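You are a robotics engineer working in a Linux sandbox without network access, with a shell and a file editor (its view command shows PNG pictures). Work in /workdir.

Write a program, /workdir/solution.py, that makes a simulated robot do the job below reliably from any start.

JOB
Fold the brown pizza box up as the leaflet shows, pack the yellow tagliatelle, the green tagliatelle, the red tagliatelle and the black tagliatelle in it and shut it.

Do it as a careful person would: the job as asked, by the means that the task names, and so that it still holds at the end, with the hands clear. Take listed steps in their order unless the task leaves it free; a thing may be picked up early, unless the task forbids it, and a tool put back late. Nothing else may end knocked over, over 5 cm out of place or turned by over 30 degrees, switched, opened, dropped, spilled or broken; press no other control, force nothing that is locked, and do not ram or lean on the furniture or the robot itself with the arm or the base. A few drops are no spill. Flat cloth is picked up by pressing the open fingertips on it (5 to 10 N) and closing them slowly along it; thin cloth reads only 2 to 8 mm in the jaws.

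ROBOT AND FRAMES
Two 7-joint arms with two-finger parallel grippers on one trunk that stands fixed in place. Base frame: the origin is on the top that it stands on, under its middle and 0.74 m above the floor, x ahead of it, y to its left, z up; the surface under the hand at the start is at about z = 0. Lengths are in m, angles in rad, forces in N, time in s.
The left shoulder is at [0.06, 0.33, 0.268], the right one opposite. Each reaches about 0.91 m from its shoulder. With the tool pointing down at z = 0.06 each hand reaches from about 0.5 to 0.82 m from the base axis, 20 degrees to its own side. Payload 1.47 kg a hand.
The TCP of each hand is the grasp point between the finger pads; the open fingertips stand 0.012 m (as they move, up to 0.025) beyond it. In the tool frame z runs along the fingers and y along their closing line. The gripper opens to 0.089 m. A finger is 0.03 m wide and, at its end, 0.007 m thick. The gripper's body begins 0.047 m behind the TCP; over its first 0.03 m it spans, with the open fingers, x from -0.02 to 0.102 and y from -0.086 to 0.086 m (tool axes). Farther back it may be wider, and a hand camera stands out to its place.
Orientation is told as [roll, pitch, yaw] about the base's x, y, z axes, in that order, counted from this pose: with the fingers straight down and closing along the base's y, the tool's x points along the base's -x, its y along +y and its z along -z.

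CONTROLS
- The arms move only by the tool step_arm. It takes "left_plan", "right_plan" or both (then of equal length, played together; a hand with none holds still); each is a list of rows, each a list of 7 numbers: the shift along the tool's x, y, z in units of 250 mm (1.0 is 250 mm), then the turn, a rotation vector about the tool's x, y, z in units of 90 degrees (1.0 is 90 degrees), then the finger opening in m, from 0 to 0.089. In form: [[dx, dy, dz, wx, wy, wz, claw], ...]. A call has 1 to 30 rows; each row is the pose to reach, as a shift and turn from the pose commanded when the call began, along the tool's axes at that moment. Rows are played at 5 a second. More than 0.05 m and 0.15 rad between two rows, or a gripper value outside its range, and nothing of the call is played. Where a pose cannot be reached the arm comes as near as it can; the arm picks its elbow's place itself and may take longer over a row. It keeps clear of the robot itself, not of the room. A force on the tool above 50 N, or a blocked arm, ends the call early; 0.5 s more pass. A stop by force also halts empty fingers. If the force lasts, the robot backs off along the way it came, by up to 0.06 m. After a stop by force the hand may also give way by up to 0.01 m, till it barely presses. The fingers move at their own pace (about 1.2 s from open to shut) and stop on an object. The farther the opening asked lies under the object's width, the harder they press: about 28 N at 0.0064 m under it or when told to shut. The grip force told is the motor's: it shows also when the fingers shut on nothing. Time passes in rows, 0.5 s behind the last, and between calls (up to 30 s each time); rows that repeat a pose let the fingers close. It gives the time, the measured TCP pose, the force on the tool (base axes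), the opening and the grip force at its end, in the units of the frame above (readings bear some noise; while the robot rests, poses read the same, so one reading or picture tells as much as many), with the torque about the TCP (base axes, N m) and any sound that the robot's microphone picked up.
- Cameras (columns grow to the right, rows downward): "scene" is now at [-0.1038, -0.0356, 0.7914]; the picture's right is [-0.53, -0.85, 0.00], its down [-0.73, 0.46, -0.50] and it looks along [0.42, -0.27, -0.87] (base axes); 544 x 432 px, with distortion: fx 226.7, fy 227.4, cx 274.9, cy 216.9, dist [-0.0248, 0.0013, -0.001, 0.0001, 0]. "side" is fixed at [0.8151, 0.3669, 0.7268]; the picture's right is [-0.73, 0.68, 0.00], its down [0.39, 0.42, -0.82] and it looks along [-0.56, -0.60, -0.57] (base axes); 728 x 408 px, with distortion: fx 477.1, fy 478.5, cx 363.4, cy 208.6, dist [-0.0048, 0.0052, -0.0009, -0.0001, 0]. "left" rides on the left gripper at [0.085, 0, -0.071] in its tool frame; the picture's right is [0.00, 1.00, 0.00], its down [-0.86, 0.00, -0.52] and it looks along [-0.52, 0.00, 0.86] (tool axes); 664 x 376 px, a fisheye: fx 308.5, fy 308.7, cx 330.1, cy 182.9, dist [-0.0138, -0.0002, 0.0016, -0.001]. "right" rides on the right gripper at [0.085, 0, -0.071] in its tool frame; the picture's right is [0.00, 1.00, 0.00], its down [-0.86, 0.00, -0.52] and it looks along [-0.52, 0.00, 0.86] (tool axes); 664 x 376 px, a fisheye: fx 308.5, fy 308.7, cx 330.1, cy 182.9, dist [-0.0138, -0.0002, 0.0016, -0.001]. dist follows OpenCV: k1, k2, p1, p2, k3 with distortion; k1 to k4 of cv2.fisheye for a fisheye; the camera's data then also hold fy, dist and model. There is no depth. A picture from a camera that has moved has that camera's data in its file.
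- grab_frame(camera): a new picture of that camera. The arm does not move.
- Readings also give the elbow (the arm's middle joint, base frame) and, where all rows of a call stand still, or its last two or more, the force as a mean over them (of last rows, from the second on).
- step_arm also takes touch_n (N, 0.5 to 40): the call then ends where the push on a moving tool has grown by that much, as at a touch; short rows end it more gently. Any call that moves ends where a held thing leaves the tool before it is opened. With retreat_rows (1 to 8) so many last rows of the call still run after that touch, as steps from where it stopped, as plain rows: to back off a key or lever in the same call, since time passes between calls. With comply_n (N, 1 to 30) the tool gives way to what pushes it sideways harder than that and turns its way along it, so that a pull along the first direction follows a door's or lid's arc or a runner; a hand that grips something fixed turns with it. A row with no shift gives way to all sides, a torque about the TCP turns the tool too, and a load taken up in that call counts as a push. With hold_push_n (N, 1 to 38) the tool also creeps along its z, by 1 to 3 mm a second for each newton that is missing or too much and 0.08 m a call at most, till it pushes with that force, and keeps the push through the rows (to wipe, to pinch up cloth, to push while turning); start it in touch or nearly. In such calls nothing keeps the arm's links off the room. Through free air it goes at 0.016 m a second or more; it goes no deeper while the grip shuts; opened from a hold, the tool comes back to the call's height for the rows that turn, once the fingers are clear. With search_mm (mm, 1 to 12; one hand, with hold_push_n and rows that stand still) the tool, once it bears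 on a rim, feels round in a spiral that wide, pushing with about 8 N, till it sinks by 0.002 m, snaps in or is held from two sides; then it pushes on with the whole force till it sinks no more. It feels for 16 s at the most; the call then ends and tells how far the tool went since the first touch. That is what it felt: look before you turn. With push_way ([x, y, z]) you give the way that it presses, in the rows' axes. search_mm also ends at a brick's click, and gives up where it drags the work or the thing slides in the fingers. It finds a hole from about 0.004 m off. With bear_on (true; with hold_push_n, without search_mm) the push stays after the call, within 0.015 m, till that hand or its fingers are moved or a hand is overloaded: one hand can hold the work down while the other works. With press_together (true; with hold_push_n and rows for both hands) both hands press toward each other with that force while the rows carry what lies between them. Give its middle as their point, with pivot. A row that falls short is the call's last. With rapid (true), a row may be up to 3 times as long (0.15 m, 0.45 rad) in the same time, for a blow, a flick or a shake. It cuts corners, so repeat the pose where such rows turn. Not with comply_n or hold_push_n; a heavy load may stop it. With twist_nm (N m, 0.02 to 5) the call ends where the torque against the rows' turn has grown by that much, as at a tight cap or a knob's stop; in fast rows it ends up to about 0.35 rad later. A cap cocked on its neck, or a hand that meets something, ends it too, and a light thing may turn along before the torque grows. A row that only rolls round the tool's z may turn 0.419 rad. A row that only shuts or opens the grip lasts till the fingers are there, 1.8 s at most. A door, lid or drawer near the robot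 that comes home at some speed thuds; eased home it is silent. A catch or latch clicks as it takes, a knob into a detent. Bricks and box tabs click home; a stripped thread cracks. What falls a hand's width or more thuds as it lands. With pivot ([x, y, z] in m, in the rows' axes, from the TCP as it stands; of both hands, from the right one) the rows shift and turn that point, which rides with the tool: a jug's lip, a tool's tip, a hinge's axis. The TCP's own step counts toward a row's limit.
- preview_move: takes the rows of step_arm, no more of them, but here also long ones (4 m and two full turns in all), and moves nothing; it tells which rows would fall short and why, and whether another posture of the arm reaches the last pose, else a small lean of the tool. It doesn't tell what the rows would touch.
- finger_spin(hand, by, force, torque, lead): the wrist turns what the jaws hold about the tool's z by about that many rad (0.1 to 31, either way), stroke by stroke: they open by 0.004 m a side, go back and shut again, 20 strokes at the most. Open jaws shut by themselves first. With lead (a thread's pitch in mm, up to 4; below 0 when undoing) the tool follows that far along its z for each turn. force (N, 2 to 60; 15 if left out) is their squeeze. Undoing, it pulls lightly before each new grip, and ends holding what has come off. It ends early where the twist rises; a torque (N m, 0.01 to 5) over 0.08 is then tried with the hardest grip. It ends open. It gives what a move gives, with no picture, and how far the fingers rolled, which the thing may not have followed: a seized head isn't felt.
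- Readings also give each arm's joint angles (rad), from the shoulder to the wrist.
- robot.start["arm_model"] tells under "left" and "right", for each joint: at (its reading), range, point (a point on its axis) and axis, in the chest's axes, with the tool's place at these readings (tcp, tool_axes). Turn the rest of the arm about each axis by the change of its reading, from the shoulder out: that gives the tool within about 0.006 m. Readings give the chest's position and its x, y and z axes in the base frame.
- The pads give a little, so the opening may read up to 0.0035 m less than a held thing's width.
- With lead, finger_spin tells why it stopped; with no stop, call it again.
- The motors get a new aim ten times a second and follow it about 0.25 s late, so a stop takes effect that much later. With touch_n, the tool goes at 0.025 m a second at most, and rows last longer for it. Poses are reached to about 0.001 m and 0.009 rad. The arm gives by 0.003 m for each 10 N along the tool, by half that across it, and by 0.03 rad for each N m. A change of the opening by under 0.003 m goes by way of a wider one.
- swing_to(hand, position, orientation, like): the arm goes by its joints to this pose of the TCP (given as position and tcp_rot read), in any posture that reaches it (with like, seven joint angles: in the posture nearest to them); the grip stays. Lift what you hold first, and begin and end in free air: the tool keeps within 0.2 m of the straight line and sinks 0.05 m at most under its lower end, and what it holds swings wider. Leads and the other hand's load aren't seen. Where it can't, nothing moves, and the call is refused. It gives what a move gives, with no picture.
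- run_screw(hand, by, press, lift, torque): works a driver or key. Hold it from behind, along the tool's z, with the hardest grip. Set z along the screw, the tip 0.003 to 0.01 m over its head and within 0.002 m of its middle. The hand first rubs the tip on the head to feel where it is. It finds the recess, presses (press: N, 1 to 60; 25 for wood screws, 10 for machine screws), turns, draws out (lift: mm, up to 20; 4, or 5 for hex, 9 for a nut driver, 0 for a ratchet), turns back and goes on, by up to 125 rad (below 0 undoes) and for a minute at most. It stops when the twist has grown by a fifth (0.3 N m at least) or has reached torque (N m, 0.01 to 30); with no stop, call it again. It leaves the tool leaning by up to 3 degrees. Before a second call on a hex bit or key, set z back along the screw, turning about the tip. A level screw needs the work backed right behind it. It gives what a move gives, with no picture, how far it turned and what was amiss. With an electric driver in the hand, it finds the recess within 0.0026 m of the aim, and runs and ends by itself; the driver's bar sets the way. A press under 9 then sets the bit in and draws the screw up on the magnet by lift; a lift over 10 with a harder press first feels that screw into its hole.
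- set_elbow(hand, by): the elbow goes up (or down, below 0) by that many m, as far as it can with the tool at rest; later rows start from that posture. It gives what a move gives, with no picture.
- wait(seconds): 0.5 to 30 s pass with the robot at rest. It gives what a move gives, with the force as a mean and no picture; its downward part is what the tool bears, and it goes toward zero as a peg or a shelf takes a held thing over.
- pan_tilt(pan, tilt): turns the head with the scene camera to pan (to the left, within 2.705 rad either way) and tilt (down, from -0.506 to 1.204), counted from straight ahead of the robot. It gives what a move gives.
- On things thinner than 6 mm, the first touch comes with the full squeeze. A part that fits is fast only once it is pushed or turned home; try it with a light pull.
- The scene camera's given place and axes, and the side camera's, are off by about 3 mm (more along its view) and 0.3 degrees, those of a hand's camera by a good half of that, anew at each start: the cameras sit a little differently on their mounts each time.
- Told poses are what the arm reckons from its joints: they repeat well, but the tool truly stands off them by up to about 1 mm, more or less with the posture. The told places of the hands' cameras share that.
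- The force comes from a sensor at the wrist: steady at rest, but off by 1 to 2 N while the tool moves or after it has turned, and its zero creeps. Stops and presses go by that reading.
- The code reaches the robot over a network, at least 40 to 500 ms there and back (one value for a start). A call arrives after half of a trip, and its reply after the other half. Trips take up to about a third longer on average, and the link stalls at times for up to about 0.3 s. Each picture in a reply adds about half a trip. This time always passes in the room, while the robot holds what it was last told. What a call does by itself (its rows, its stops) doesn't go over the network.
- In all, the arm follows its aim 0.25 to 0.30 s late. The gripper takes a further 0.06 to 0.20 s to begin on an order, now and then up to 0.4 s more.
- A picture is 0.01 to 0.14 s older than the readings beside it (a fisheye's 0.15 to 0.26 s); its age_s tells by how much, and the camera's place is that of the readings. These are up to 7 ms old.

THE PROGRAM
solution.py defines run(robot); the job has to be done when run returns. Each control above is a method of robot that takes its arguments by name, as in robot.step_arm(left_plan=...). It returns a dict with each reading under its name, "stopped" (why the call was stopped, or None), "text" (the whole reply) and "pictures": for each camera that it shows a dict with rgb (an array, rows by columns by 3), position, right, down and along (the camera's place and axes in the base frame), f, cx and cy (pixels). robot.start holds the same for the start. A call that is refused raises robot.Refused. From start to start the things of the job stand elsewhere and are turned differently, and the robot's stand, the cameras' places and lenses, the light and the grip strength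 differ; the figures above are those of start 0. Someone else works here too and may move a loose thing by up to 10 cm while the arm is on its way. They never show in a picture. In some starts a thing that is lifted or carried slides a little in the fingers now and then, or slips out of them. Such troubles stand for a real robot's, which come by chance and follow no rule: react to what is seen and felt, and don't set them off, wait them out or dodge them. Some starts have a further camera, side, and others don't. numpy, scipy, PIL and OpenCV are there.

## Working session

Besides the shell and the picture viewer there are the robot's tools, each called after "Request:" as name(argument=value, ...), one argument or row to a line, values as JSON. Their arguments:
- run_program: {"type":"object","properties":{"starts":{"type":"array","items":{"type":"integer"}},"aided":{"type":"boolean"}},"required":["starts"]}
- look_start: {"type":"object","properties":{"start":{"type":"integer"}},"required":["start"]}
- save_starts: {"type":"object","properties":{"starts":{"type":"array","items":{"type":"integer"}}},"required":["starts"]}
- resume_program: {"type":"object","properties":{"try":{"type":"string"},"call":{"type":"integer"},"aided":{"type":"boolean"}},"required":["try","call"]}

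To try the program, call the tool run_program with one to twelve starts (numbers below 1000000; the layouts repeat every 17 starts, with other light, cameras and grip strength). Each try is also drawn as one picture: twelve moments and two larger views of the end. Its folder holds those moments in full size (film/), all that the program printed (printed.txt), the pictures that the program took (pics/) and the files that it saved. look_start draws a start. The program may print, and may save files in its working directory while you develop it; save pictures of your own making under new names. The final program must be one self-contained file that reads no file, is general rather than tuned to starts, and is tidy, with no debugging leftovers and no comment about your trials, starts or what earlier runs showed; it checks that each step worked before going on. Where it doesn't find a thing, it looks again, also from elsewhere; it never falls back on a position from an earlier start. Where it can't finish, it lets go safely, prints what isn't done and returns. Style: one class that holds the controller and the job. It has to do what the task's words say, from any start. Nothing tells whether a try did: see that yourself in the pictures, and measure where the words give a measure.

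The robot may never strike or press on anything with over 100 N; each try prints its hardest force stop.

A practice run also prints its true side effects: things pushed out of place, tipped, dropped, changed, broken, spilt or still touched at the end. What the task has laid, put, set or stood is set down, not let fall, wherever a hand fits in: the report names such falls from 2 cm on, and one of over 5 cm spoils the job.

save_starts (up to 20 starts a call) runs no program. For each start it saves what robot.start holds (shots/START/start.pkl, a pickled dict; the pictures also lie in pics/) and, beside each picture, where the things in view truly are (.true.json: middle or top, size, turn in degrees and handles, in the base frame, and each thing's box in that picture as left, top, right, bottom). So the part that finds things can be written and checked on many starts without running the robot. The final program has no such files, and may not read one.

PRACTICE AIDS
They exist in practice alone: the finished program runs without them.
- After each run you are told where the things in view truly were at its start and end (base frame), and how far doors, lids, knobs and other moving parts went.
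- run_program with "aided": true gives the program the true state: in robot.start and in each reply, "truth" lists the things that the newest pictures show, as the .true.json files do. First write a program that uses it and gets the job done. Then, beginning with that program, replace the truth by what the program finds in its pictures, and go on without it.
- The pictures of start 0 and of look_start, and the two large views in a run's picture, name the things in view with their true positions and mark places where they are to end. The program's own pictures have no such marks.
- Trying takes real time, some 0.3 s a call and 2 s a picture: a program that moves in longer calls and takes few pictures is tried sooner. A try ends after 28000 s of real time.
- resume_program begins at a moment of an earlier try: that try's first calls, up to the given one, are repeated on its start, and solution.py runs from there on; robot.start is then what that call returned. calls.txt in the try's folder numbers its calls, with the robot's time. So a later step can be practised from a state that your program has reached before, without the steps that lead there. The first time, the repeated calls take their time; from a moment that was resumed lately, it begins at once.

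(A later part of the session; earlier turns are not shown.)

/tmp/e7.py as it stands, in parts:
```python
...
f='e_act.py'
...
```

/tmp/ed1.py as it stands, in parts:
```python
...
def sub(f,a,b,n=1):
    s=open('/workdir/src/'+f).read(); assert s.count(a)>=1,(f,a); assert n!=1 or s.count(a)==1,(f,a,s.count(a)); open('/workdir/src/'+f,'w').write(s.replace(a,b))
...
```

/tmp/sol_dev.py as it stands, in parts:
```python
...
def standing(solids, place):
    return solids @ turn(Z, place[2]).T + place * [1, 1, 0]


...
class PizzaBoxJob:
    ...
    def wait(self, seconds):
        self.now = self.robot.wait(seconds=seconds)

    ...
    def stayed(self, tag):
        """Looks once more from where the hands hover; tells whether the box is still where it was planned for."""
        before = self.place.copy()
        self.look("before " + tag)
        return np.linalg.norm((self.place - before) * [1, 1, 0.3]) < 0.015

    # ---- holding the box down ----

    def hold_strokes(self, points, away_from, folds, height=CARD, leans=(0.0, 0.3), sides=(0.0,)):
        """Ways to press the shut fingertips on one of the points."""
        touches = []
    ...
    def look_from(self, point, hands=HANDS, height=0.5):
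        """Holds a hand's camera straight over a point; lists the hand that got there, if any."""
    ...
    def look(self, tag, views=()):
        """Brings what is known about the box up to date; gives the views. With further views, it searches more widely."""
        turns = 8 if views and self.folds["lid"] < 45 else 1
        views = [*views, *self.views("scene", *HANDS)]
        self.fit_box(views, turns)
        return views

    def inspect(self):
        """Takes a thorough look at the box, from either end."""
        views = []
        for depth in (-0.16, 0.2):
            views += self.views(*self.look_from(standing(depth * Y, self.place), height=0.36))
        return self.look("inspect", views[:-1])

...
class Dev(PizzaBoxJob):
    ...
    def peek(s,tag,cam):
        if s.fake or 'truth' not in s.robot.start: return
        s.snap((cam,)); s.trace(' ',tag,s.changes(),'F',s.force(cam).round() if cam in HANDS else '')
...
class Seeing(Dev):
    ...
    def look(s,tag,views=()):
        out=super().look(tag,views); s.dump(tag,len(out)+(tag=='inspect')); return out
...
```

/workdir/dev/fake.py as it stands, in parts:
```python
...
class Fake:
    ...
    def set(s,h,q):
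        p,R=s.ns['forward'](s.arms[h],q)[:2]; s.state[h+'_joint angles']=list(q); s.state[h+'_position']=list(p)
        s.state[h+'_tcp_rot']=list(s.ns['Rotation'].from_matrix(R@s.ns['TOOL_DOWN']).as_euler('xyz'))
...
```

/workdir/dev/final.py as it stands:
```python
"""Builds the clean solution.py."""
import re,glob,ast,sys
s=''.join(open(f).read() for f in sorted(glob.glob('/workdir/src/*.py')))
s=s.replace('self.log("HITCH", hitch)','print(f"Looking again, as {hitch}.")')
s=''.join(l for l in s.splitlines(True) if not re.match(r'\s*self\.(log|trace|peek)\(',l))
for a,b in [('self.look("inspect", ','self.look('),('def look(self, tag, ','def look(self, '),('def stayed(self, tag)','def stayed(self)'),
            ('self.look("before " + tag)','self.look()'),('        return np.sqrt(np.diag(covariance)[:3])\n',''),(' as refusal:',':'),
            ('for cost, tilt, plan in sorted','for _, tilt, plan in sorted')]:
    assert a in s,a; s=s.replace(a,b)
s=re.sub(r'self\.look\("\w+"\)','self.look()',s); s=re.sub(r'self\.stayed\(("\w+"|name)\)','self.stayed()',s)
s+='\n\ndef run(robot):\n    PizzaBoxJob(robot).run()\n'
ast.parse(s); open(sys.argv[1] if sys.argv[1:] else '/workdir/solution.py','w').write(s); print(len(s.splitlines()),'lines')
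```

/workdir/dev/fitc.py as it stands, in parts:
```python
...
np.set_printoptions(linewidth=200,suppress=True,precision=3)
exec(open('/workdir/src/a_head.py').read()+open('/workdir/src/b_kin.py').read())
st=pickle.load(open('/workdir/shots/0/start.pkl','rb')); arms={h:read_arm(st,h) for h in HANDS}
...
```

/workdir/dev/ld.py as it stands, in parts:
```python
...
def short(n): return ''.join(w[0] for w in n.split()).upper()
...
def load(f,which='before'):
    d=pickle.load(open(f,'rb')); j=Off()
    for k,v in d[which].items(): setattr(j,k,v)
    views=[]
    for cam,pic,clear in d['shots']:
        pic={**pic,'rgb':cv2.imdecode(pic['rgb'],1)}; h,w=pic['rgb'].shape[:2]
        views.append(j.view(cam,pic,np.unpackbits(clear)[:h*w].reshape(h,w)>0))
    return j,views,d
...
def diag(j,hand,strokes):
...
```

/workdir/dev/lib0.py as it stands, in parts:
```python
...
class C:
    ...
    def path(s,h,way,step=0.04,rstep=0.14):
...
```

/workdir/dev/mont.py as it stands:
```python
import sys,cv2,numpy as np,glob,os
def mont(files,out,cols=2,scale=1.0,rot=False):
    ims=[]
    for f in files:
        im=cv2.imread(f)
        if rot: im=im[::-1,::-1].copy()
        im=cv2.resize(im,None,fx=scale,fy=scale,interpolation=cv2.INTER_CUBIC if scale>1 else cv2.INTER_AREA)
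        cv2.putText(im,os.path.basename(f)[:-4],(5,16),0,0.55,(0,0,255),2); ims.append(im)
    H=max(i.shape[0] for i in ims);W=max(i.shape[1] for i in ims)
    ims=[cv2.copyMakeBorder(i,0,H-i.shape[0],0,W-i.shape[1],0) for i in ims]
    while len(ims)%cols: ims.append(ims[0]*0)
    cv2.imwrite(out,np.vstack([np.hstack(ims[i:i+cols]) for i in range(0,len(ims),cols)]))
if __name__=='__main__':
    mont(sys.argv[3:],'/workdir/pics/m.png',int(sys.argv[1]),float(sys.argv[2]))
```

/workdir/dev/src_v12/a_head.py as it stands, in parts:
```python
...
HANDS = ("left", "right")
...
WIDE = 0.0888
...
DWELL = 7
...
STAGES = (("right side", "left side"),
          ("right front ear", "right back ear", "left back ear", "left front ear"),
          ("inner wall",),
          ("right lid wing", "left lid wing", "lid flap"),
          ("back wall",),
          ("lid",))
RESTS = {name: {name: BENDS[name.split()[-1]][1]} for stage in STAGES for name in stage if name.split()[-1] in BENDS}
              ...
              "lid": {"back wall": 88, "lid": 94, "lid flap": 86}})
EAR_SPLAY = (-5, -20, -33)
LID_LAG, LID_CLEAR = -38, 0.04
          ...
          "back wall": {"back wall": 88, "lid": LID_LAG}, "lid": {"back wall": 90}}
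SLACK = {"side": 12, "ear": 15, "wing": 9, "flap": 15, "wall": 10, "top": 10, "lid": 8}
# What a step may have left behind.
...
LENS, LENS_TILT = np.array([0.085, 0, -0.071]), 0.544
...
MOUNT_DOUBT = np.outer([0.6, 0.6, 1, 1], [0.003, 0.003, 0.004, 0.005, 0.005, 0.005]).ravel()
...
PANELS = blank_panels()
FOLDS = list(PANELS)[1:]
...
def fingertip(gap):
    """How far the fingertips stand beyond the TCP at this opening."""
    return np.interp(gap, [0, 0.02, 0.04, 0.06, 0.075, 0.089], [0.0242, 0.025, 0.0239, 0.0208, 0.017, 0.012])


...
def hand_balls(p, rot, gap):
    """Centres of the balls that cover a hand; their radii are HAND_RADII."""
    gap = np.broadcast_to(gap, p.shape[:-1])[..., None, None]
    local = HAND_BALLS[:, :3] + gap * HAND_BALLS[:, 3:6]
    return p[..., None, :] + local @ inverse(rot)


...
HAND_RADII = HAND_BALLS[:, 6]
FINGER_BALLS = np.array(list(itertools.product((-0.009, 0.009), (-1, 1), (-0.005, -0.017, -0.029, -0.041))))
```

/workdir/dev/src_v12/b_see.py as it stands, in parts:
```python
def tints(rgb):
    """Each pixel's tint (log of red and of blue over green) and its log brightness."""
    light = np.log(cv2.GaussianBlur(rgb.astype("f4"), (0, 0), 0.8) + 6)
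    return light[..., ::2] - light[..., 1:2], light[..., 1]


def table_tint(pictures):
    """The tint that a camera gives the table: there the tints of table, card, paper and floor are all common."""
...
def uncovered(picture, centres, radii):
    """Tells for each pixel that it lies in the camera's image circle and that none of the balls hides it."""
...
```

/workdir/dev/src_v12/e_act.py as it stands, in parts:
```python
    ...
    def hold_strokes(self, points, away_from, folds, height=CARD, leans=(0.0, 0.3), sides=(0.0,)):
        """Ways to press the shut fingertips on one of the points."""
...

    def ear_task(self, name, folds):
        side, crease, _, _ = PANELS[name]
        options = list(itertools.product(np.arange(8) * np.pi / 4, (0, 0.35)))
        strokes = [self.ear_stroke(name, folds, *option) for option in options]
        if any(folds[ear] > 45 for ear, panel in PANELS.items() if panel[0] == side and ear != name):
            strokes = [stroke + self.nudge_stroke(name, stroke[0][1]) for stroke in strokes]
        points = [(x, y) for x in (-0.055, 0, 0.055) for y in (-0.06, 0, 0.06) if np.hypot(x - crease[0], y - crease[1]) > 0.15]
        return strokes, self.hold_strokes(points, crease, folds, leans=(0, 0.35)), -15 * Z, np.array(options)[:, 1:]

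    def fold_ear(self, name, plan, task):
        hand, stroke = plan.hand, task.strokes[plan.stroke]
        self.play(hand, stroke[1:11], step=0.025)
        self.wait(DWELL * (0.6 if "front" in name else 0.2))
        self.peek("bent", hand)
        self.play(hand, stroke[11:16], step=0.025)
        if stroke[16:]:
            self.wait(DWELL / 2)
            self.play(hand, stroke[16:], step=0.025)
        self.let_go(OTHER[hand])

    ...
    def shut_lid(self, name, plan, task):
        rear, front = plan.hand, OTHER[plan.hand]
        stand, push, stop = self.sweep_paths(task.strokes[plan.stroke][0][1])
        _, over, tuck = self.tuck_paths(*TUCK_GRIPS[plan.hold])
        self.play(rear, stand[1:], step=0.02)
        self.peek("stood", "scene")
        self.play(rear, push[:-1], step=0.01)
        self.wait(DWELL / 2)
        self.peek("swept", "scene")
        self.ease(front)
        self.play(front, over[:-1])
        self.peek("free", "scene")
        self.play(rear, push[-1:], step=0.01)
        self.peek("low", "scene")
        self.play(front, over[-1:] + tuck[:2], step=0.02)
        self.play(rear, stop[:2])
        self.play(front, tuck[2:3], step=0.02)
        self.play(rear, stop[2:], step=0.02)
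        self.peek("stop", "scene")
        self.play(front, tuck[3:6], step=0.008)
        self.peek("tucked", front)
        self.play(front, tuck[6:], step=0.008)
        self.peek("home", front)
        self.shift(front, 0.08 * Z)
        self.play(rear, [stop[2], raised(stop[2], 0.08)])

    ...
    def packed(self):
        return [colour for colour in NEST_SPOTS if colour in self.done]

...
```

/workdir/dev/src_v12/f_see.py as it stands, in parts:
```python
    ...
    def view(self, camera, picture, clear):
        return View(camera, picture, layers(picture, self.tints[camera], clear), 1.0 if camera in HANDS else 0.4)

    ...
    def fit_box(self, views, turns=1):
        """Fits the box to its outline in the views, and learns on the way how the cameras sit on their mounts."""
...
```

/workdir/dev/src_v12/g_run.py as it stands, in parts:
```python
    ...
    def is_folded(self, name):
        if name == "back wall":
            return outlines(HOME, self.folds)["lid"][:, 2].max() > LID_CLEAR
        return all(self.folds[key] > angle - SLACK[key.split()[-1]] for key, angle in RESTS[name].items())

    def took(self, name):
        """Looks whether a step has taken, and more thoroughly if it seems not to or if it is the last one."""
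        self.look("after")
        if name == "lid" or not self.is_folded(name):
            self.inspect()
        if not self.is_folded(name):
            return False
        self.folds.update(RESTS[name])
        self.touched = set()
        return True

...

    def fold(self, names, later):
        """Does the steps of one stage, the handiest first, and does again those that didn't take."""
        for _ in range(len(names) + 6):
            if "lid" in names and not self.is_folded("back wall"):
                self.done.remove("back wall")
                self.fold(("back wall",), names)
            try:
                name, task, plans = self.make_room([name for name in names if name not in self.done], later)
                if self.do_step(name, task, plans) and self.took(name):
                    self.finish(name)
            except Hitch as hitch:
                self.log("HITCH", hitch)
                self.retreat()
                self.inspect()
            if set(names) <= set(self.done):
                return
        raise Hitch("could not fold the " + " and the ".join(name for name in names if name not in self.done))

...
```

```bash
cd /workdir; cat > /tmp/e12.py <<'EOF'
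exec(open('/tmp/ed1.py').read())
sub('e_act.py','''    def ear_task(self, name, folds):
''','''    def ear_task(self, name, folds):
        """A leaning hand is the last choice: it meets the ear high up, where a push may jam it on the wall's edge."""
''')
sub('e_act.py','''        return strokes, self.hold_strokes(points, crease, folds, leans=(0, 0.35)), -15 * Z, np.array(options)[:, 1:]
''','''        handicap = np.array([[lean * (2 + 5 * abs(np.cos(yaw)))] for yaw, lean in options])
        return strokes, self.hold_strokes(points, crease, folds, leans=(0, 0.35)), -15 * Z, handicap
''')
sub('e_act.py','''        self.peek("home", front)
''','''        self.wait(DWELL / 2)
        self.peek("home", front)
''')
sub('a_head.py','"ear": 15,','"ear": 10,')
sub('a_head.py','''EAR_SPLAY =''','''# The steps that raise a wall past two ears.
EARED_WALLS = {"inner wall": "front wall", "back wall": "back wall"}
EAR_SPLAY =''')
sub('g_run.py','''        self.look("after")
        if name == "lid" or not self.is_folded(name):
            self.inspect()
        if not self.is_folded(name):
            return False
''','''        before = self.place.copy()
        self.look("after")
        if name == "lid" or not self.is_folded(name):
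            self.inspect()
        cut_short = "ear" in name and np.linalg.norm(self.place[:2] - before[:2]) > 0.025
        if cut_short or not self.is_folded(name):
            return False
''')
sub('g_run.py','''    def fold(self, names, later):''','''    def refold_ears(self, wall, later):
        """Looks whether an ear has sprung back over a wall that lies flat, where it would hold it down; folds it again."""
        if self.folds[wall] > 10 or self.packed():
            return
        ears, touched = [f"{side} {wall.split()[0]} ear" for side in HANDS], self.touched
        self.touched = set(ears)
        self.look_from(standing(PANELS[wall][1], self.place), height=0.32)
        self.look("ears")
        sprung = tuple(ear for ear in ears if not self.is_folded(ear))
        self.done = [name for name in self.done if name not in sprung]
        if sprung:
            self.fold(sprung, later)
        self.touched = touched

    def fold(self, names, later):''')
sub('g_run.py','range(len(names) + 6)','range(2 * len(names) + 5)')
sub('g_run.py','''                self.fold(("back wall",), names)
            try:
''','''                self.fold(("back wall",), names)
            if names[0] in EARED_WALLS:
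                self.refold_ears(EARED_WALLS[names[0]], names)
            try:
''')
EOF
python /tmp/e12.py; sed -n 70,120p dev/aid.py
dev/mk.sh dev/x0.py; cp solution.py /tmp/sol_dev.py; cp dev/clean_v12.py solution.py
for n in 13 3; do SOL=/tmp/sol_dev.py OMP_NUM_THREADS=1 timeout 280 python -u dev/fake.py $n v > /tmp/dry/$n.txt 2>&1 & done
cat > /tmp/t3.py <<'EOF'
exec(open('/workdir/dev/ld.py').read())
import json
def pics(run,names,j):
    out=[]
    for n in names:
        p=json.load(open(f'/workdir/runs/{run}/pics/{n}.json')); p={k:(np.array(v) if isinstance(v,list) else v) for k,v in p.items()}
        p['rgb']=cv2.imread(f'/workdir/runs/{run}/pics/{n}.png')[...,::-1].copy(); out.append((n.split('_')[1],p))
    return out
run='073_start217'
import os
allp=sorted((os.path.basename(f)[:-4] for f in glob.glob(f'/workdir/runs/{run}/pics/*.png')),key=lambda n:int(n.split('_')[0]))
for n in allp:
    p=json.load(open(f'/workdir/runs/{run}/pics/{n}.json'))
    if 'scene' not in n and p['along'][2]<-0.99 and int(n.split('_')[0])>200: print(n,p['position'],end='; ')
EOF
python /tmp/t3.py
```

```text
            bad=' '.join('%s %.0f/%.0f'%(short(k),v,s.tfolds[k]) for k,v in s.folds.items() if abs(v-s.tfolds[k])>(20 if 'ear' in k else 8))
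            err='ERR %s'%e.round(1) if np.abs(e*[1,1,4]).max()>3.5 else ''; ch=s.changes()
        else:
            bad=err=''; s.tfolds=dict(s.folds); ch=s.changes() if not tag.startswith('before') else ''
        (s.log if bad or err or moved or tag=='inspect' else s.trace)(' look',s.shots-1,tag,ch,moved,err,bad and 'BAD '+bad)
    def survey(s):
        super().survey(); s.dump('survey',len(s.recent))
    def look(s,tag,views=()):
        out=super().look(tag,views); s.dump(tag,len(out)+(tag=='inspect')); return out
    def find_nest(s,colour,views):
        ok=super().find_nest(colour,views); t=s.known.get(colour+' tagliatelle')
        if ok and t:
            e=1000*(s.nests[colour]-[*t['centre'][:2],t['foot_top_z'][0]]); (s.log if np.abs(e).max()>5 else s.trace)('nest error',colour,e.round())
        s.log('NEST NOT FOUND',colour,when=not ok)
        if s.record and len(views)==1: pickle.dump(dict(colour=colour,shots=s.recent[-1:],before=s.belief(),known=s.known),open('nest%03d_%d.pkl'%(s.shots,s.now['clock']),'wb'))
        return ok
KEEP=('place','folds','leaflet','table','clutter','odds','nests','tints','mounts','mount_doubt','bent','touched','done','tries')
class Aided(Dev):
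    """For dry runs: no pictures."""
    def survey(s):
        k=s.known; y=k['leaflet']['yaw']
        s.table=np.array([0.168,-0.037,np.radians(45.6),0.345,0.6] if y>-60 else [0.29,0.17 if k['leaflet']['centre'][1]>0.1 else -0.13,0,0.35,0.6])
        s.leaflet=np.array([*k['leaflet']['centre'][:2],np.radians(y)]); s.map_room(); s.place=s.tplace.copy(); s.odds=np.zeros((0,3))
        s.nests={c:np.array([*k[c+' tagliatelle']['centre'][:2],k[c+' tagliatelle']['foot_top_z'][0]]) for c in NEST_SPOTS}
        d=np.full(MAP.shape[:2],1.0)
        for n,t in k.items():
            if n in('pasta board','crumb tray') or 'tagliatelle' in n:
                l=np.abs(seen_from([*t['centre'][:2],np.radians(t['yaw'])],MAP)[...,:2])-np.array(t['size'][:2])/2
                d=np.minimum(d,np.linalg.norm(np.maximum(l,0),axis=-1)+np.minimum(l.max(-1),0))
        s.clutter=d
    def look(s,tag,views=()): return []
    def views(s,*c): return []
    def find_nest(s,c,views): return True
    def put(s,c,hand,tilt):
        super().put(c,hand,tilt); s.nests[c]=standing(np.array([*NEST_SPOTS[c],CARD]),s.place)
573_right [0.1395, 0.0232, 0.3581]; 576_left [0.4123, 0.2597, 0.3588]; 578_left [0.4123, 0.2597, 0.3588]; 579_right [0.1394, 0.0232, 0.3581]; 613_right [0.1285, 0.02, 0.359]; 617_right [0.3857, 0.272, 0.3586]; 620_right [0.3857, 0.272, 0.3583]; 626_left [0.4595, 0.2331, 0.2149]; 648_right [0.1293, 0.0209, 0.3587]; 652_right [0.3869, 0.2725, 0.3584]; 655_right [0.3869, 0.2725, 0.3584]; 661_left [0.4287, 0.2026, 0.2257]; 683_right [0.1313, 0.0247, 0.358]; 687_right [0.3914, 0.2744, 0.3578]; 690_right [0.3914, 0.2744, 0.3578]; 709_left [0.4805, 0.1681, 0.2258]; 731_right [0.1752, -0.0099, 0.3583]; 734_left [0.4392, 0.2356, 0.3592]; 736_left [0.4392, 0.2356, 0.3592]; 737_right [0.1752,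 -0.0099, 0.3583]; 743_left [0.4866, 0.1697, 0.2236]; 765_right [0.176, -0.0058, 0.3585]; 768_left [0.4441, 0.2346, 0.3589]; 770_left [0.4441, 0.2346, 0.3589]; 771_right [0.176, -0.0058, 0.3585]; 801_right [0.1778, -0.0018, 0.3585]; 804_left [0.4496, 0.2336, 0.3592]; 806_left [0.4496, 0.2336, 0.3592]; 807_right [0.1778, -0.0018, 0.3586]; 836_right [0.1797, 0.0019, 0.3583]; 839_left [0.4539, 0.2346, 0.3593]; 841_left [0.4539, 0.2346, 0.3593]; 842_right [0.1797, 0.0019, 0.3582]; 872_left [0.18, 0.0051, 0.359]; 874_left [0.4577, 0.2349, 0.359]; 876_left [0.4576, 0.2348, 0.359]; 910_right [0.1811, 0.0058, 0.3583]; 913_left [0.4587, 0.2356, 0.3593]; 915_left [0.4587, 0.2356, 0.3593]; 916_right [0.181, 0.0059, 0.3582]; 948_right [0.181, 0.008, 0.3584]; 951_left [0.4589, 0.2364, 0.3587]; 953_left [0.4589, 0.2364, 0.3587]; 954_right [0.181, 0.0081, 0.3584]; 987_right [0.1813, 0.0077, 0.3582]; 990_left [0.4602, 0.2368, 0.3589]; 992_left [0.4602, 0.2368, 0.3589]; 993_right [0.1812, 0.0077, 0.3582]; 1026_right [0.1811, 0.0087, 0.3582]; 1029_left [0.4607, 0.2365, 0.3593]; 1031_left [0.4607, 0.2365, 0.3593]; 1032_right [0.181, 0.0088, 0.3581]; 1065_right [0.1805, 0.0087, 0.3585]; 1068_left [0.461, 0.2369, 0.3591]; 1070_left [0.461, 0.2369, 0.3592]; 1071_right [0.1804, 0.0087, 0.3585]; 
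```

```bash
cd /workdir; cat > /tmp/t3.py <<'EOF'
exec(open('/workdir/dev/ld.py').read())
import json
def pic(run,n):
    p=json.load(open(f'/workdir/runs/{run}/pics/{n}.json')); p={k:(np.array(v) if isinstance(v,list) else v) for k,v in p.items()}
    p['rgb']=cv2.imread(f'/workdir/runs/{run}/pics/{n}.png')[...,::-1].copy(); return n.split('_')[1],p
def mask(cam,p):
    if cam not in HANDS: return np.ones(p['rgb'].shape[:2],bool)
    A=np.array([p['right'],p['down'],p['along']]).T; B=np.array([[0,1,0],[-np.cos(LENS_TILT),0,-np.sin(LENS_TILT)],[-np.sin(LENS_TILT),0,np.cos(LENS_TILT)]]).T
    rot=A@B.T; t=p['position']-rot@LENS; gap=WIDE if p['along'][2]<-0.99 else 0.0
    c=np.vstack([hand_balls(t,rot,gap),t+(FINGER_BALLS*[1,gap/2+0.004,1]+fingertip(gap)*Z)@rot.T]); r=np.r_[HAND_RADII,np.full(len(FINGER_BALLS),0.01)]
    return uncovered(p,c,r)
run='073_start217'
j,_,_=load(sorted(glob.glob('/workdir/runs/072_start121/look*.pkl'))[3],'after')
first=[pic(run,n) for n in ('000_scene','005_right','007_left','010_left','012_right')]
for cam in ('scene','left','right'): j.tints[cam]=table_tint([p for c,p in first if c==cam])
j.leaflet=np.array([0.466,-0.191,np.radians(-86)]); j.clutter=np.ones_like(j.clutter); j.mounts=j.mounts*0; j.mount_doubt=np.diag(MOUNT_DOUBT**2)
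j.done=[n for s in STAGES[:4] for n in s]
for names in (('1069_scene','1070_left','1071_right'),('1069_scene','1070_left'),('1071_right',)):
    j.folds={**dict.fromkeys(PANELS,0.0),**{k:v for n in j.done for k,v in RESTS[n].items()},'lid':26}; j.bent=set(FOLDS)-{'back wall'}
    j.place=np.array([0.302,0.112,np.radians(-51)]); j.touched={'left back ear','right back ear'}
    views=[j.view(c,p,mask(c,p)) for c,p in (pic(run,n) for n in names)]
    j.fit_box(views); print(names,j.place*[1,1,57.3],{k:round(j.folds[k]) for k in j.touched})
EOF
timeout 100 python /tmp/t3.py; sleep 100; grep -h "done\.\|Error\|finished\|shut\|HITCH\|STEP.*ear" /tmp/dry/13.txt /tmp/dry/3.txt | cut -c1-90
```

```text
('1069_scene', '1070_left', '1071_right') [  0.303   0.111 -50.895] {'left back ear': 48, 'right back ear': 72}
('1069_scene', '1070_left') [  0.303   0.111 -50.911] {'left back ear': 48, 'right back ear': 69}
('1071_right',) [  0.304   0.111 -51.22 ] {'left back ear': 84, 'right back ear': 84}
36 s: right side done.
77 s: left side done.
81    STEP right front ear 0.65 right 2 [-0.005  0.067  0.028]
93 s: right front ear done.
96    STEP left back ear 0.89 left 8 [ 0.055 -0.06   0.027]
106 s: left back ear done.
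117    STEP right back ear 2.18 left 0 [ 0.052 -0.068  0.031]
132 s: right back ear done.
150    STEP left front ear 1.4 right 12 [-0.052  0.068  0.031]
168 s: left front ear done.
220 s: inner wall done.
248 s: lid flap done.
269 s: left lid wing done.
301 s: right lid wing done.
330 s: back wall done.
354 s: yellow done.
376 s: green done.
394 s: red done.
412 s: black done.
471 s: lid done.
The box is folded, packed and shut.
71 s: left side done.
115 s: right side done.
119    STEP right front ear 0.75 right 4 [-0.062  0.004  0.031]
131 s: right front ear done.
137    STEP left back ear 1.1 left 12 [ 0.    -0.06   0.027]
147 s: left back ear done.
154    STEP left front ear 0.99 right 8 [0.055 0.06  0.027]
172 s: left front ear done.
176    STEP right back ear 1.43 left 0 [-0.062 -0.004  0.031]
191 s: right back ear done.
229 s: inner wall done.
274 s: right lid wing done.
296 s: left lid wing done.
329 s: lid flap done.
382 s: back wall done.
410 s: yellow done.
440 s: green done.
465 s: red done.
491 s: black done.
588 s: lid done.
The box is folded, packed and shut.
```

```bash
cd /workdir; cat > /tmp/t4.py <<'EOF'
exec(open('/workdir/dev/ld.py').read())
from multiprocessing import Pool
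def go(f):
    d=pickle.load(open(f,'rb')); b=d['before']
    if d['tplace'] is None or sum('ear' in n for n in b['done'])<4 or 'back wall' in b['bent']: return []
    if d['tag'] not in('inspect','before inner wall','before back wall','before lid flap'): return []
    out=[]
    for w in ('back',)+(('front',) if 'front wall' not in b['bent'] else ()):
        j,views,d=load(f,'before'); j.touched={f'{s} {w} ear' for s in HANDS}; j.fit_box(views)
        out+=[(f[-24:],d['tag'],short(k),round(j.folds[k]),round(d['tfolds'][k])) for k in j.touched]
    return out
fs=sorted(glob.glob('/workdir/runs/0[67]*_start*/look*.pkl'))
fs=[f for f in fs if f>'/workdir/runs/067']
with Pool(2) as p: R=[r for o in p.imap(go,fs,8) for r in o]
A=np.array([r[3:] for r in R]); print(len(R),np.percentile(A[:,0],[0,2,5,10,25,50,75,95]),np.percentile(A[:,1],[0,2,5,10,25,50,75,95]))
for r in R:
    if r[3]<75 or r[4]<78: print(r)
EOF
timeout 200 python /tmp/t4.py; python dev/mont.py 2 1.3 runs/073_start217/pics/1070_left.png runs/073_start217/pics/1069_scene.png
```

```text
206 [-53.     8.8   75.25  80.    82.25  84.    89.    96.  ] [78. 79. 80. 80. 82. 85. 88. 93.]
('067_start102/look038.pkl', 'before back wall', 'RBE', 61, 82)
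('067_start111/look022.pkl', 'before inner wall', 'LFE', 72, 81)
('067_start116/look029.pkl', 'before lid flap', 'RBE', 73, 79)
('072_start125/look041.pkl', 'inspect', 'RBE', 3, 85)
('072_start125/look041.pkl', 'inspect', 'LBE', -20, 87)
('072_start125/look062.pkl', 'before back wall', 'RBE', -53, 84)
('072_start125/look063.pkl', 'before back wall', 'RBE', -42, 84)
('072_start125/look063.pkl', 'before back wall', 'LBE', -19, 86)
('072_start125/look066.pkl', 'inspect', 'RBE', 69, 84)
('072_start125/look072.pkl', 'inspect', 'RBE', 69, 84)
```

View /workdir/pics/m.png

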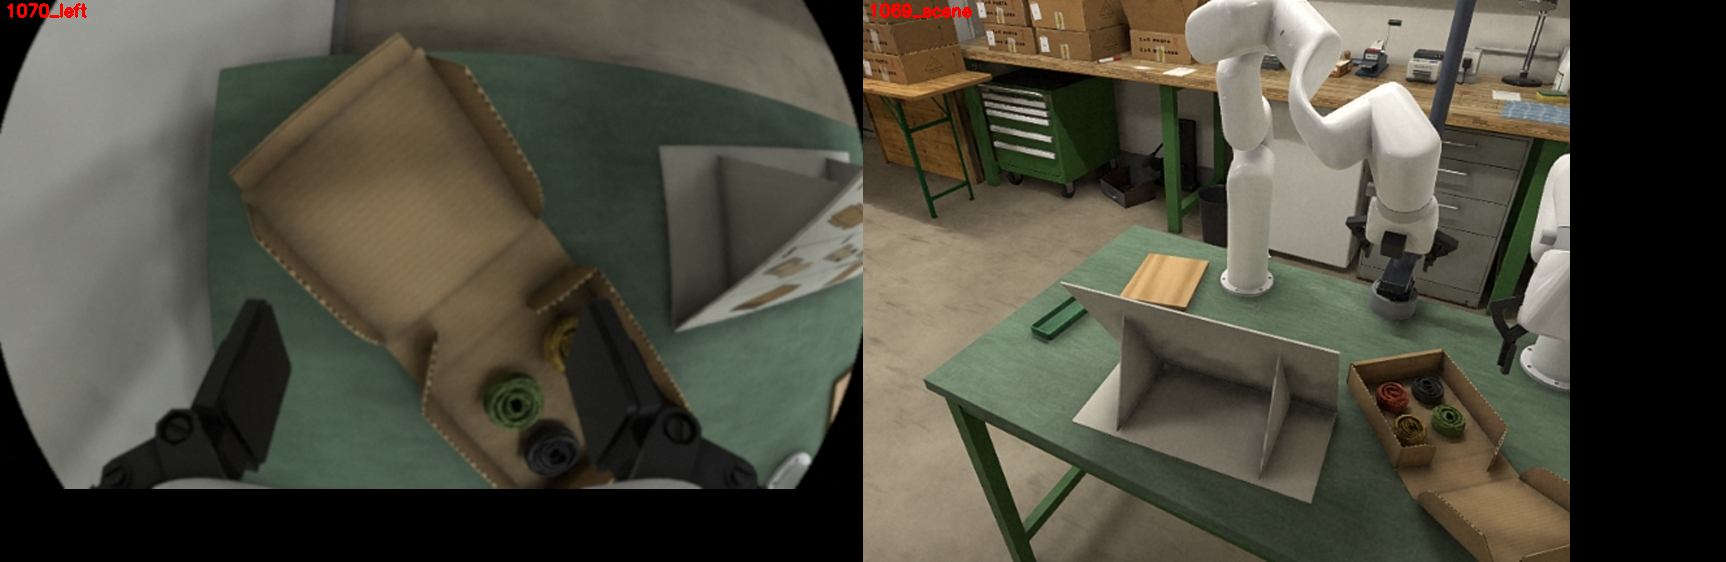

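```bash
cd /workdir; python - <<'EOF'
exec(open('/tmp/ed1.py').read())
sub('a_head.py','"ear": 10,','"ear": 15,')
EOF
cp -r src dev/src_v13; python dev/final.py; cp solution.py dev/clean_v13.py; diff dev/clean_v12.py solution.py
```

```text
2075 lines
38a39,40
> # The steps that raise a wall past two ears.
> EARED_WALLS = {"inner wall": "front wall", "back wall": "back wall"}
1454a1457
>         """A leaning hand is the last choice: it meets the ear high up, where a push may jam it on the wall's edge."""
1461c1464,1465
<         return strokes, self.hold_strokes(points, crease, folds, leans=(0, 0.35)), -15 * Z, np.array(options)[:, 1:]
---
>         handicap = np.array([[lean * (2 + 5 * abs(np.cos(yaw)))] for yaw, lean in options])
>         return strokes, self.hold_strokes(points, crease, folds, leans=(0, 0.35)), -15 * Z, handicap
1652a1657
>         self.wait(DWELL / 2)
1986a1992
>         before = self.place.copy()
1990c1996,1997
<         if not self.is_folded(name):
---
>         cut_short = "ear" in name and np.linalg.norm(self.place[:2] - before[:2]) > 0.025
>         if cut_short or not self.is_folded(name):
1999a2007,2020
>     def refold_ears(self, wall, later):
>         """Looks whether an ear has sprung back over a wall that lies flat, where it would hold it down; folds it again."""
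>         if self.folds[wall] > 10 or self.packed():
>             return
>         ears, touched = [f"{side} {wall.split()[0]} ear" for side in HANDS], self.touched
>         self.touched = set(ears)
>         self.look_from(standing(PANELS[wall][1], self.place), height=0.32)
>         self.look()
>         sprung = tuple(ear for ear in ears if not self.is_folded(ear))
>         self.done = [name for name in self.done if name not in sprung]
>         if sprung:
>             self.fold(sprung, later)
>         self.touched = touched
> 
2002c2023
<         for _ in range(len(names) + 6):
---
>         for _ in range(2 * len(names) + 5):
2005a2027,2028
>             if names[0] in EARED_WALLS:
>                 self.refold_ears(EARED_WALLS[names[0]], names)
```

Request:
run_program(
  starts=[221,222,224,225,227,228,229,230,231,232,234,237],
)

```text
start 221: the program ran to its end; ended at 939 s after 628 calls; force stops 1, the hardest at 50 N; side effects: none; picture: runs/074_start221/film.png
truly, at the start (base frame, m): brown pizza box middle [0.136, -0.154, 0.002], turned -1.0 degrees; yellow tagliatelle middle [0.505, -0.5, 0.014], turned 104.0 degrees; brown pizza box inside top [0.136, -0.152, 0.003], turned -1.0 degrees; green tagliatelle middle [0.556, -0.629, 0.014], turned -16.0 degrees; red tagliatelle middle [0.14, -0.465, 0.026], turned -160.0 degrees; black tagliatelle middle [0.183, -0.542, 0.026], turned -120.0 degrees; leaflet middle [0.409, -0.126, 0.133], turned -91.0 degrees; pasta board middle [0.118, -0.528, 0.006], turned -60.0 degrees; brown pizza box right back ear middle [0.255, -0.033, 0.002], turned to 0.0 degrees (shut 90.0, open 0.0); brown pizza box right side middle [0.254, -0.156, 0.002], turned to 0.0 degrees (shut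 90.0, open 0.0); brown pizza box right lid wing middle [0.247, 0.089, 0.002], turned to 0.0 degrees (shut 90.0, open 0.0); brown pizza box right front ear middle [0.253, -0.278, 0.002], turned to -0.0 degrees (shut 90.0, open 0.0); crumb tray middle [0.37, -0.62, 0.01], turned -3.0 degrees; brown pizza box back wall middle [0.137, -0.031, 0.002], turned to -0.0 degrees (shut 90.0, open 0.0)
truly, at the end (base frame, m): brown pizza box middle [0.257, 0.183, 0.002], turned -56.0 degrees; yellow tagliatelle middle [0.315, 0.172, 0.017], turned -67.0 degrees; brown pizza box inside top [0.259, 0.184, 0.003], turned -56.0 degrees; green tagliatelle middle [0.268, 0.236, 0.017], turned 22.0 degrees; brown pizza box wall top middle [0.18, 0.131, 0.055], turned to 87.1 degrees (shut 90.0, open 0.0); brown pizza box front wall middle [0.177, 0.129, 0.028], turned to 89.5 degrees (shut 90.0, open 0.0); brown pizza box inner wall middle [0.183, 0.133, 0.029], turned to 92.1 degrees (shut 90.0, open 0.0); brown pizza box lid flap middle [0.187, 0.135, 0.028], turned to 86.2 degrees (shut 90.0, open 0.0); brown pizza box right front ear middle [0.215, 0.079, 0.028], turned to 89.6 degrees (shut 90.0, open 0.0); brown pizza box left front ear middle [0.145, 0.182, 0.028], turned to 89.6 degrees (shut 90.0, open 0.0); brown pizza box lid middle [0.263, 0.187, 0.052], turned to 93.7 degrees (shut 90.0, open 0.0); brown pizza box back wall middle [0.338, 0.238, 0.028], turned to 87.7 degrees (shut 90.0, open 0.0); brown pizza box right back ear middle [0.37, 0.185, 0.028], turned to 89.5 degrees (shut 90.0, open 0.0); brown pizza box right lid wing middle [0.31, 0.114, 0.031], turned to 89.4 degrees (shut 90.0, open 0.0); brown pizza box right side middle [0.309, 0.108, 0.028], turned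 to 89.6 degrees (shut 90.0, open 0.0); brown pizza box left lid wing middle [0.212, 0.257, 0.031], turned to 90.1 degrees (shut 90.0, open 0.0)
truly, parts that move: brown pizza box right back ear turns from 90 (shut) to 0 (open) degrees: 0 at the start, -30.2 to 162.2 on the way, 89.5 at the end; brown pizza box right side turns from 90 (shut) to 0 (open) degrees: 0 at the start, 0 to 148.8 on the way, 89.6 at the end; brown pizza box right lid wing turns from 90 (shut) to 0 (open) degrees: 0 at the start, 0 to 151.8 on the way, 89.4 at the end; brown pizza box right front ear turns from 90 (shut) to 0 (open) degrees: -0 at the start, -29.7 to 156.1 on the way, 89.6 at the end; brown pizza box back wall turns from 90 (shut) to 0 (open) degrees: -0 at the start, -0.2 to 90.5 on the way, 87.7 at the end; brown pizza box lid flap turns from 90 (shut) to 0 (open) degrees: 0 at the start, 0 to 112.9 on the way, 86.2 at the end; brown pizza box front wall turns from 90 (shut) to 0 (open) degrees: -0 at the start, -0.2 to 90.6 on the way, 89.5 at the end; brown pizza box wall top turns from 90 (shut) to 0 (open) degrees: -0 at the start, -0 to 88.2 on the way, 87.1 at the end
Looking again, as the left arm was stopped.
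157 s: right side done.
248 s: left side done.
302 s: right back ear done.
329 s: left front ear done.
387 s: left back ear done.
419 s: right front ear done.
510 s: inner wall done.
554 s: lid flap done.
613 s: left lid wing done.
657 s: right lid wing done.
705 s: back wall done.
741 s: yellow done.
774 s: green done.
799 s: red done.
Looking again, as it slipped out of the fingers.
842 s: black done.
938 s: lid done.
The box is folded, packed and shut.

start 222: the program ran to its end; ended at 1073 s after 747 calls; force stops 0; side effects: none; picture: runs/074_start222/film.png
truly, at the start (base frame, m): brown pizza box middle [0.142, -0.149, 0.002], turned 6.0 degrees; yellow tagliatelle middle [0.469, -0.36, 0.014], turned 102.0 degrees; brown pizza box inside top [0.142, -0.147, 0.003], turned 6.0 degrees; green tagliatelle middle [0.559, -0.579, 0.014], turned 37.0 degrees; red tagliatelle middle [0.181, -0.47, 0.026], turned 176.0 degrees; black tagliatelle middle [0.19, -0.557, 0.026], turned -144.0 degrees; leaflet middle [0.447, -0.06, 0.133], turned -80.0 degrees; brown pizza box right back ear middle [0.247, -0.015, 0.002], turned to 0.0 degrees (shut 90.0, open 0.0); brown pizza box right side middle [0.26, -0.137, 0.002], turned to 0.0 degrees (shut 90.0, open 0.0); brown pizza box right lid wing middle [0.225, 0.105, 0.002], turned to 0.0 degrees (shut 90.0, open 0.0); pasta board middle [0.136, -0.519, 0.006], turned -84.0 degrees; brown pizza box right front ear middle [0.272, -0.259, 0.002], turned to -0.0 degrees (shut 90.0, open 0.0); brown pizza box back wall middle [0.13, -0.027, 0.002], turned to -0.0 degrees (shut 90.0, open 0.0); brown pizza box lid middle [0.118, 0.091, 0.002], turned to 0.0 degrees (shut 90.0, open 0.0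); brown pizza box front wall middle [0.154, -0.272, 0.002], turned to -0.0 degrees (shut 90.0, open 0.0); crumb tray middle [0.37, -0.62, 0.01], turned -3.0 degrees
truly, at the end (base frame, m): brown pizza box middle [0.264, -0.249, 0.002], turned 4.0 degrees; yellow tagliatelle middle [0.296, -0.206, 0.017], turned -111.0 degrees; brown pizza box inside top [0.264, -0.247, 0.003], turned 4.0 degrees; green tagliatelle middle [0.219, -0.215, 0.017], turned 95.0 degrees; red tagliatelle middle [0.304, -0.283, 0.017], turned -95.0 degrees; black tagliatelle middle [0.228, -0.297, 0.017], turned -84.0 degrees; brown pizza box right lid wing middle [0.333, -0.023, 0.087], turned to 91.3 degrees (shut 90.0, open 0.0); brown pizza box lid flap middle [0.24, 0.057, 0.13], turned to 65.3 degrees (shut 90.0, open 0.0); brown pizza box lid middle [0.246, -0.023, 0.067], turned to -0.4 degrees (shut 90.0, open 0.0); brown pizza box left lid wing middle [0.16, -0.036, 0.087], turned to 91.2 degrees (shut 90.0, open 0.0); brown pizza box inner wall middle [0.273, -0.366, 0.049], turned to 64.7 degrees (shut 90.0, open 0.0); brown pizza box right back ear middle [0.32, -0.148, 0.03], turned to 84.4 degrees (shut 90.0, open 0.0); brown pizza box wall top middle [0.275, -0.389, 0.034], turned to 55.2 degrees (shut 90.0, open 0.0); leaflet middle [0.452, -0.059, 0.133], turned -80.0 degrees; brown pizza box back wall middle [0.254, -0.129, 0.014], turned to 27.1 degrees (shut 90.0, open 0.0); brown pizza box left back ear middle [0.194, -0.159, 0.029], turned to 86.6 degrees (shut 90.0, open 0.0)
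truly, parts that move: brown pizza box right back ear turns from 90 (shut) to 0 (open) degrees: 0 at the start, -24.4 to 154 on the way, 84.4 at the end; brown pizza box right side turns from 90 (shut) to 0 (open) degrees: 0 at the start, 0 to 146.6 on the way, 86.4 at the end; brown pizza box right lid wing turns from 90 (shut) to 0 (open) degrees: 0 at the start, 0 to 154.7 on the way, 91.3 at the end; brown pizza box right front ear turns from 90 (shut) to 0 (open) degrees: -0 at the start, -24.1 to 157.5 on the way, 85.4 at the end; brown pizza box back wall turns from 90 (shut) to 0 (open) degrees: -0 at the start, -0.3 to 77.3 on the way, 27.1 at the end; brown pizza box lid turns from 90 (shut) to 0 (open) degrees: 0 at the start, -22.8 to 18.5 on the way, -0.4 at the end; brown pizza box front wall turns from 90 (shut) to 0 (open) degrees: -0 at the start, -0.1 to 90.5 on the way, 32.9 at the end; brown pizza box inner wall turns from 90 (shut) to 0 (open) degrees: -0 at the start, -0 to 109.5 on the way, 64.7 at the end
95 s: right side done.
309 s: left side done.
333 s: left back ear done.
380 s: right back ear done.
443 s: right front ear done.
503 s: left front ear done.
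639 s: inner wall done.
675 s: lid flap done.
709 s: left lid wing done.
781 s: right lid wing done.
847 s: back wall done.
874 s: yellow done.
902 s: green done.
924 s: red done.
946 s: black done.
Looking again, as the holding hand found nothing to press on.
Looking again, as the holding hand found nothing to press on.
Looking again, as the holding hand found nothing to press on.
Not finished: could not fold the lid.

start 224: the program ran to its end; ended at 1297 s after 803 calls; force stops 2, the hardest at 50 N; side effects: none; picture: runs/074_start224/film.png
truly, at the start (base frame, m): brown pizza box middle [0.144, -0.146, 0.002], turned 56.0 degrees; yellow tagliatelle middle [0.549, -0.116, 0.014], turned 118.0 degrees; brown pizza box inside top [0.143, -0.145, 0.003], turned 56.0 degrees; green tagliatelle middle [0.713, -0.255, 0.014], turned 66.0 degrees; red tagliatelle middle [0.337, -0.374, 0.026], turned -170.0 degrees; black tagliatelle middle [0.366, -0.457, 0.026], turned -130.0 degrees; leaflet middle [0.289, 0.082, 0.133], turned -42.0 degrees; pasta board middle [0.304, -0.432, 0.006], turned -70.0 degrees; brown pizza box right front ear middle [0.312, -0.118, 0.002], turned to -0.0 degrees (shut 90.0, open 0.0); brown pizza box right side middle [0.211, -0.049, 0.002], turned to 0.0 degrees (shut 90.0, open 0.0); brown pizza box left front ear middle [0.179, -0.313, 0.002], turned to -0.0 degrees (shut 90.0, open 0.0); brown pizza box inner wall middle [0.295, -0.249, 0.002], turned to -0.0 degrees (shut 90.0, open 0.0); brown pizza box wall top middle [0.271, -0.233, 0.002], turned to -0.0 degrees (shut 90.0, open 0.0); crumb tray middle [0.559, -0.318, 0.01], turned 42.0 degrees; brown pizza box front wall middle [0.246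, -0.216, 0.002], turned to -0.0 degrees (shut 90.0, open 0.0)
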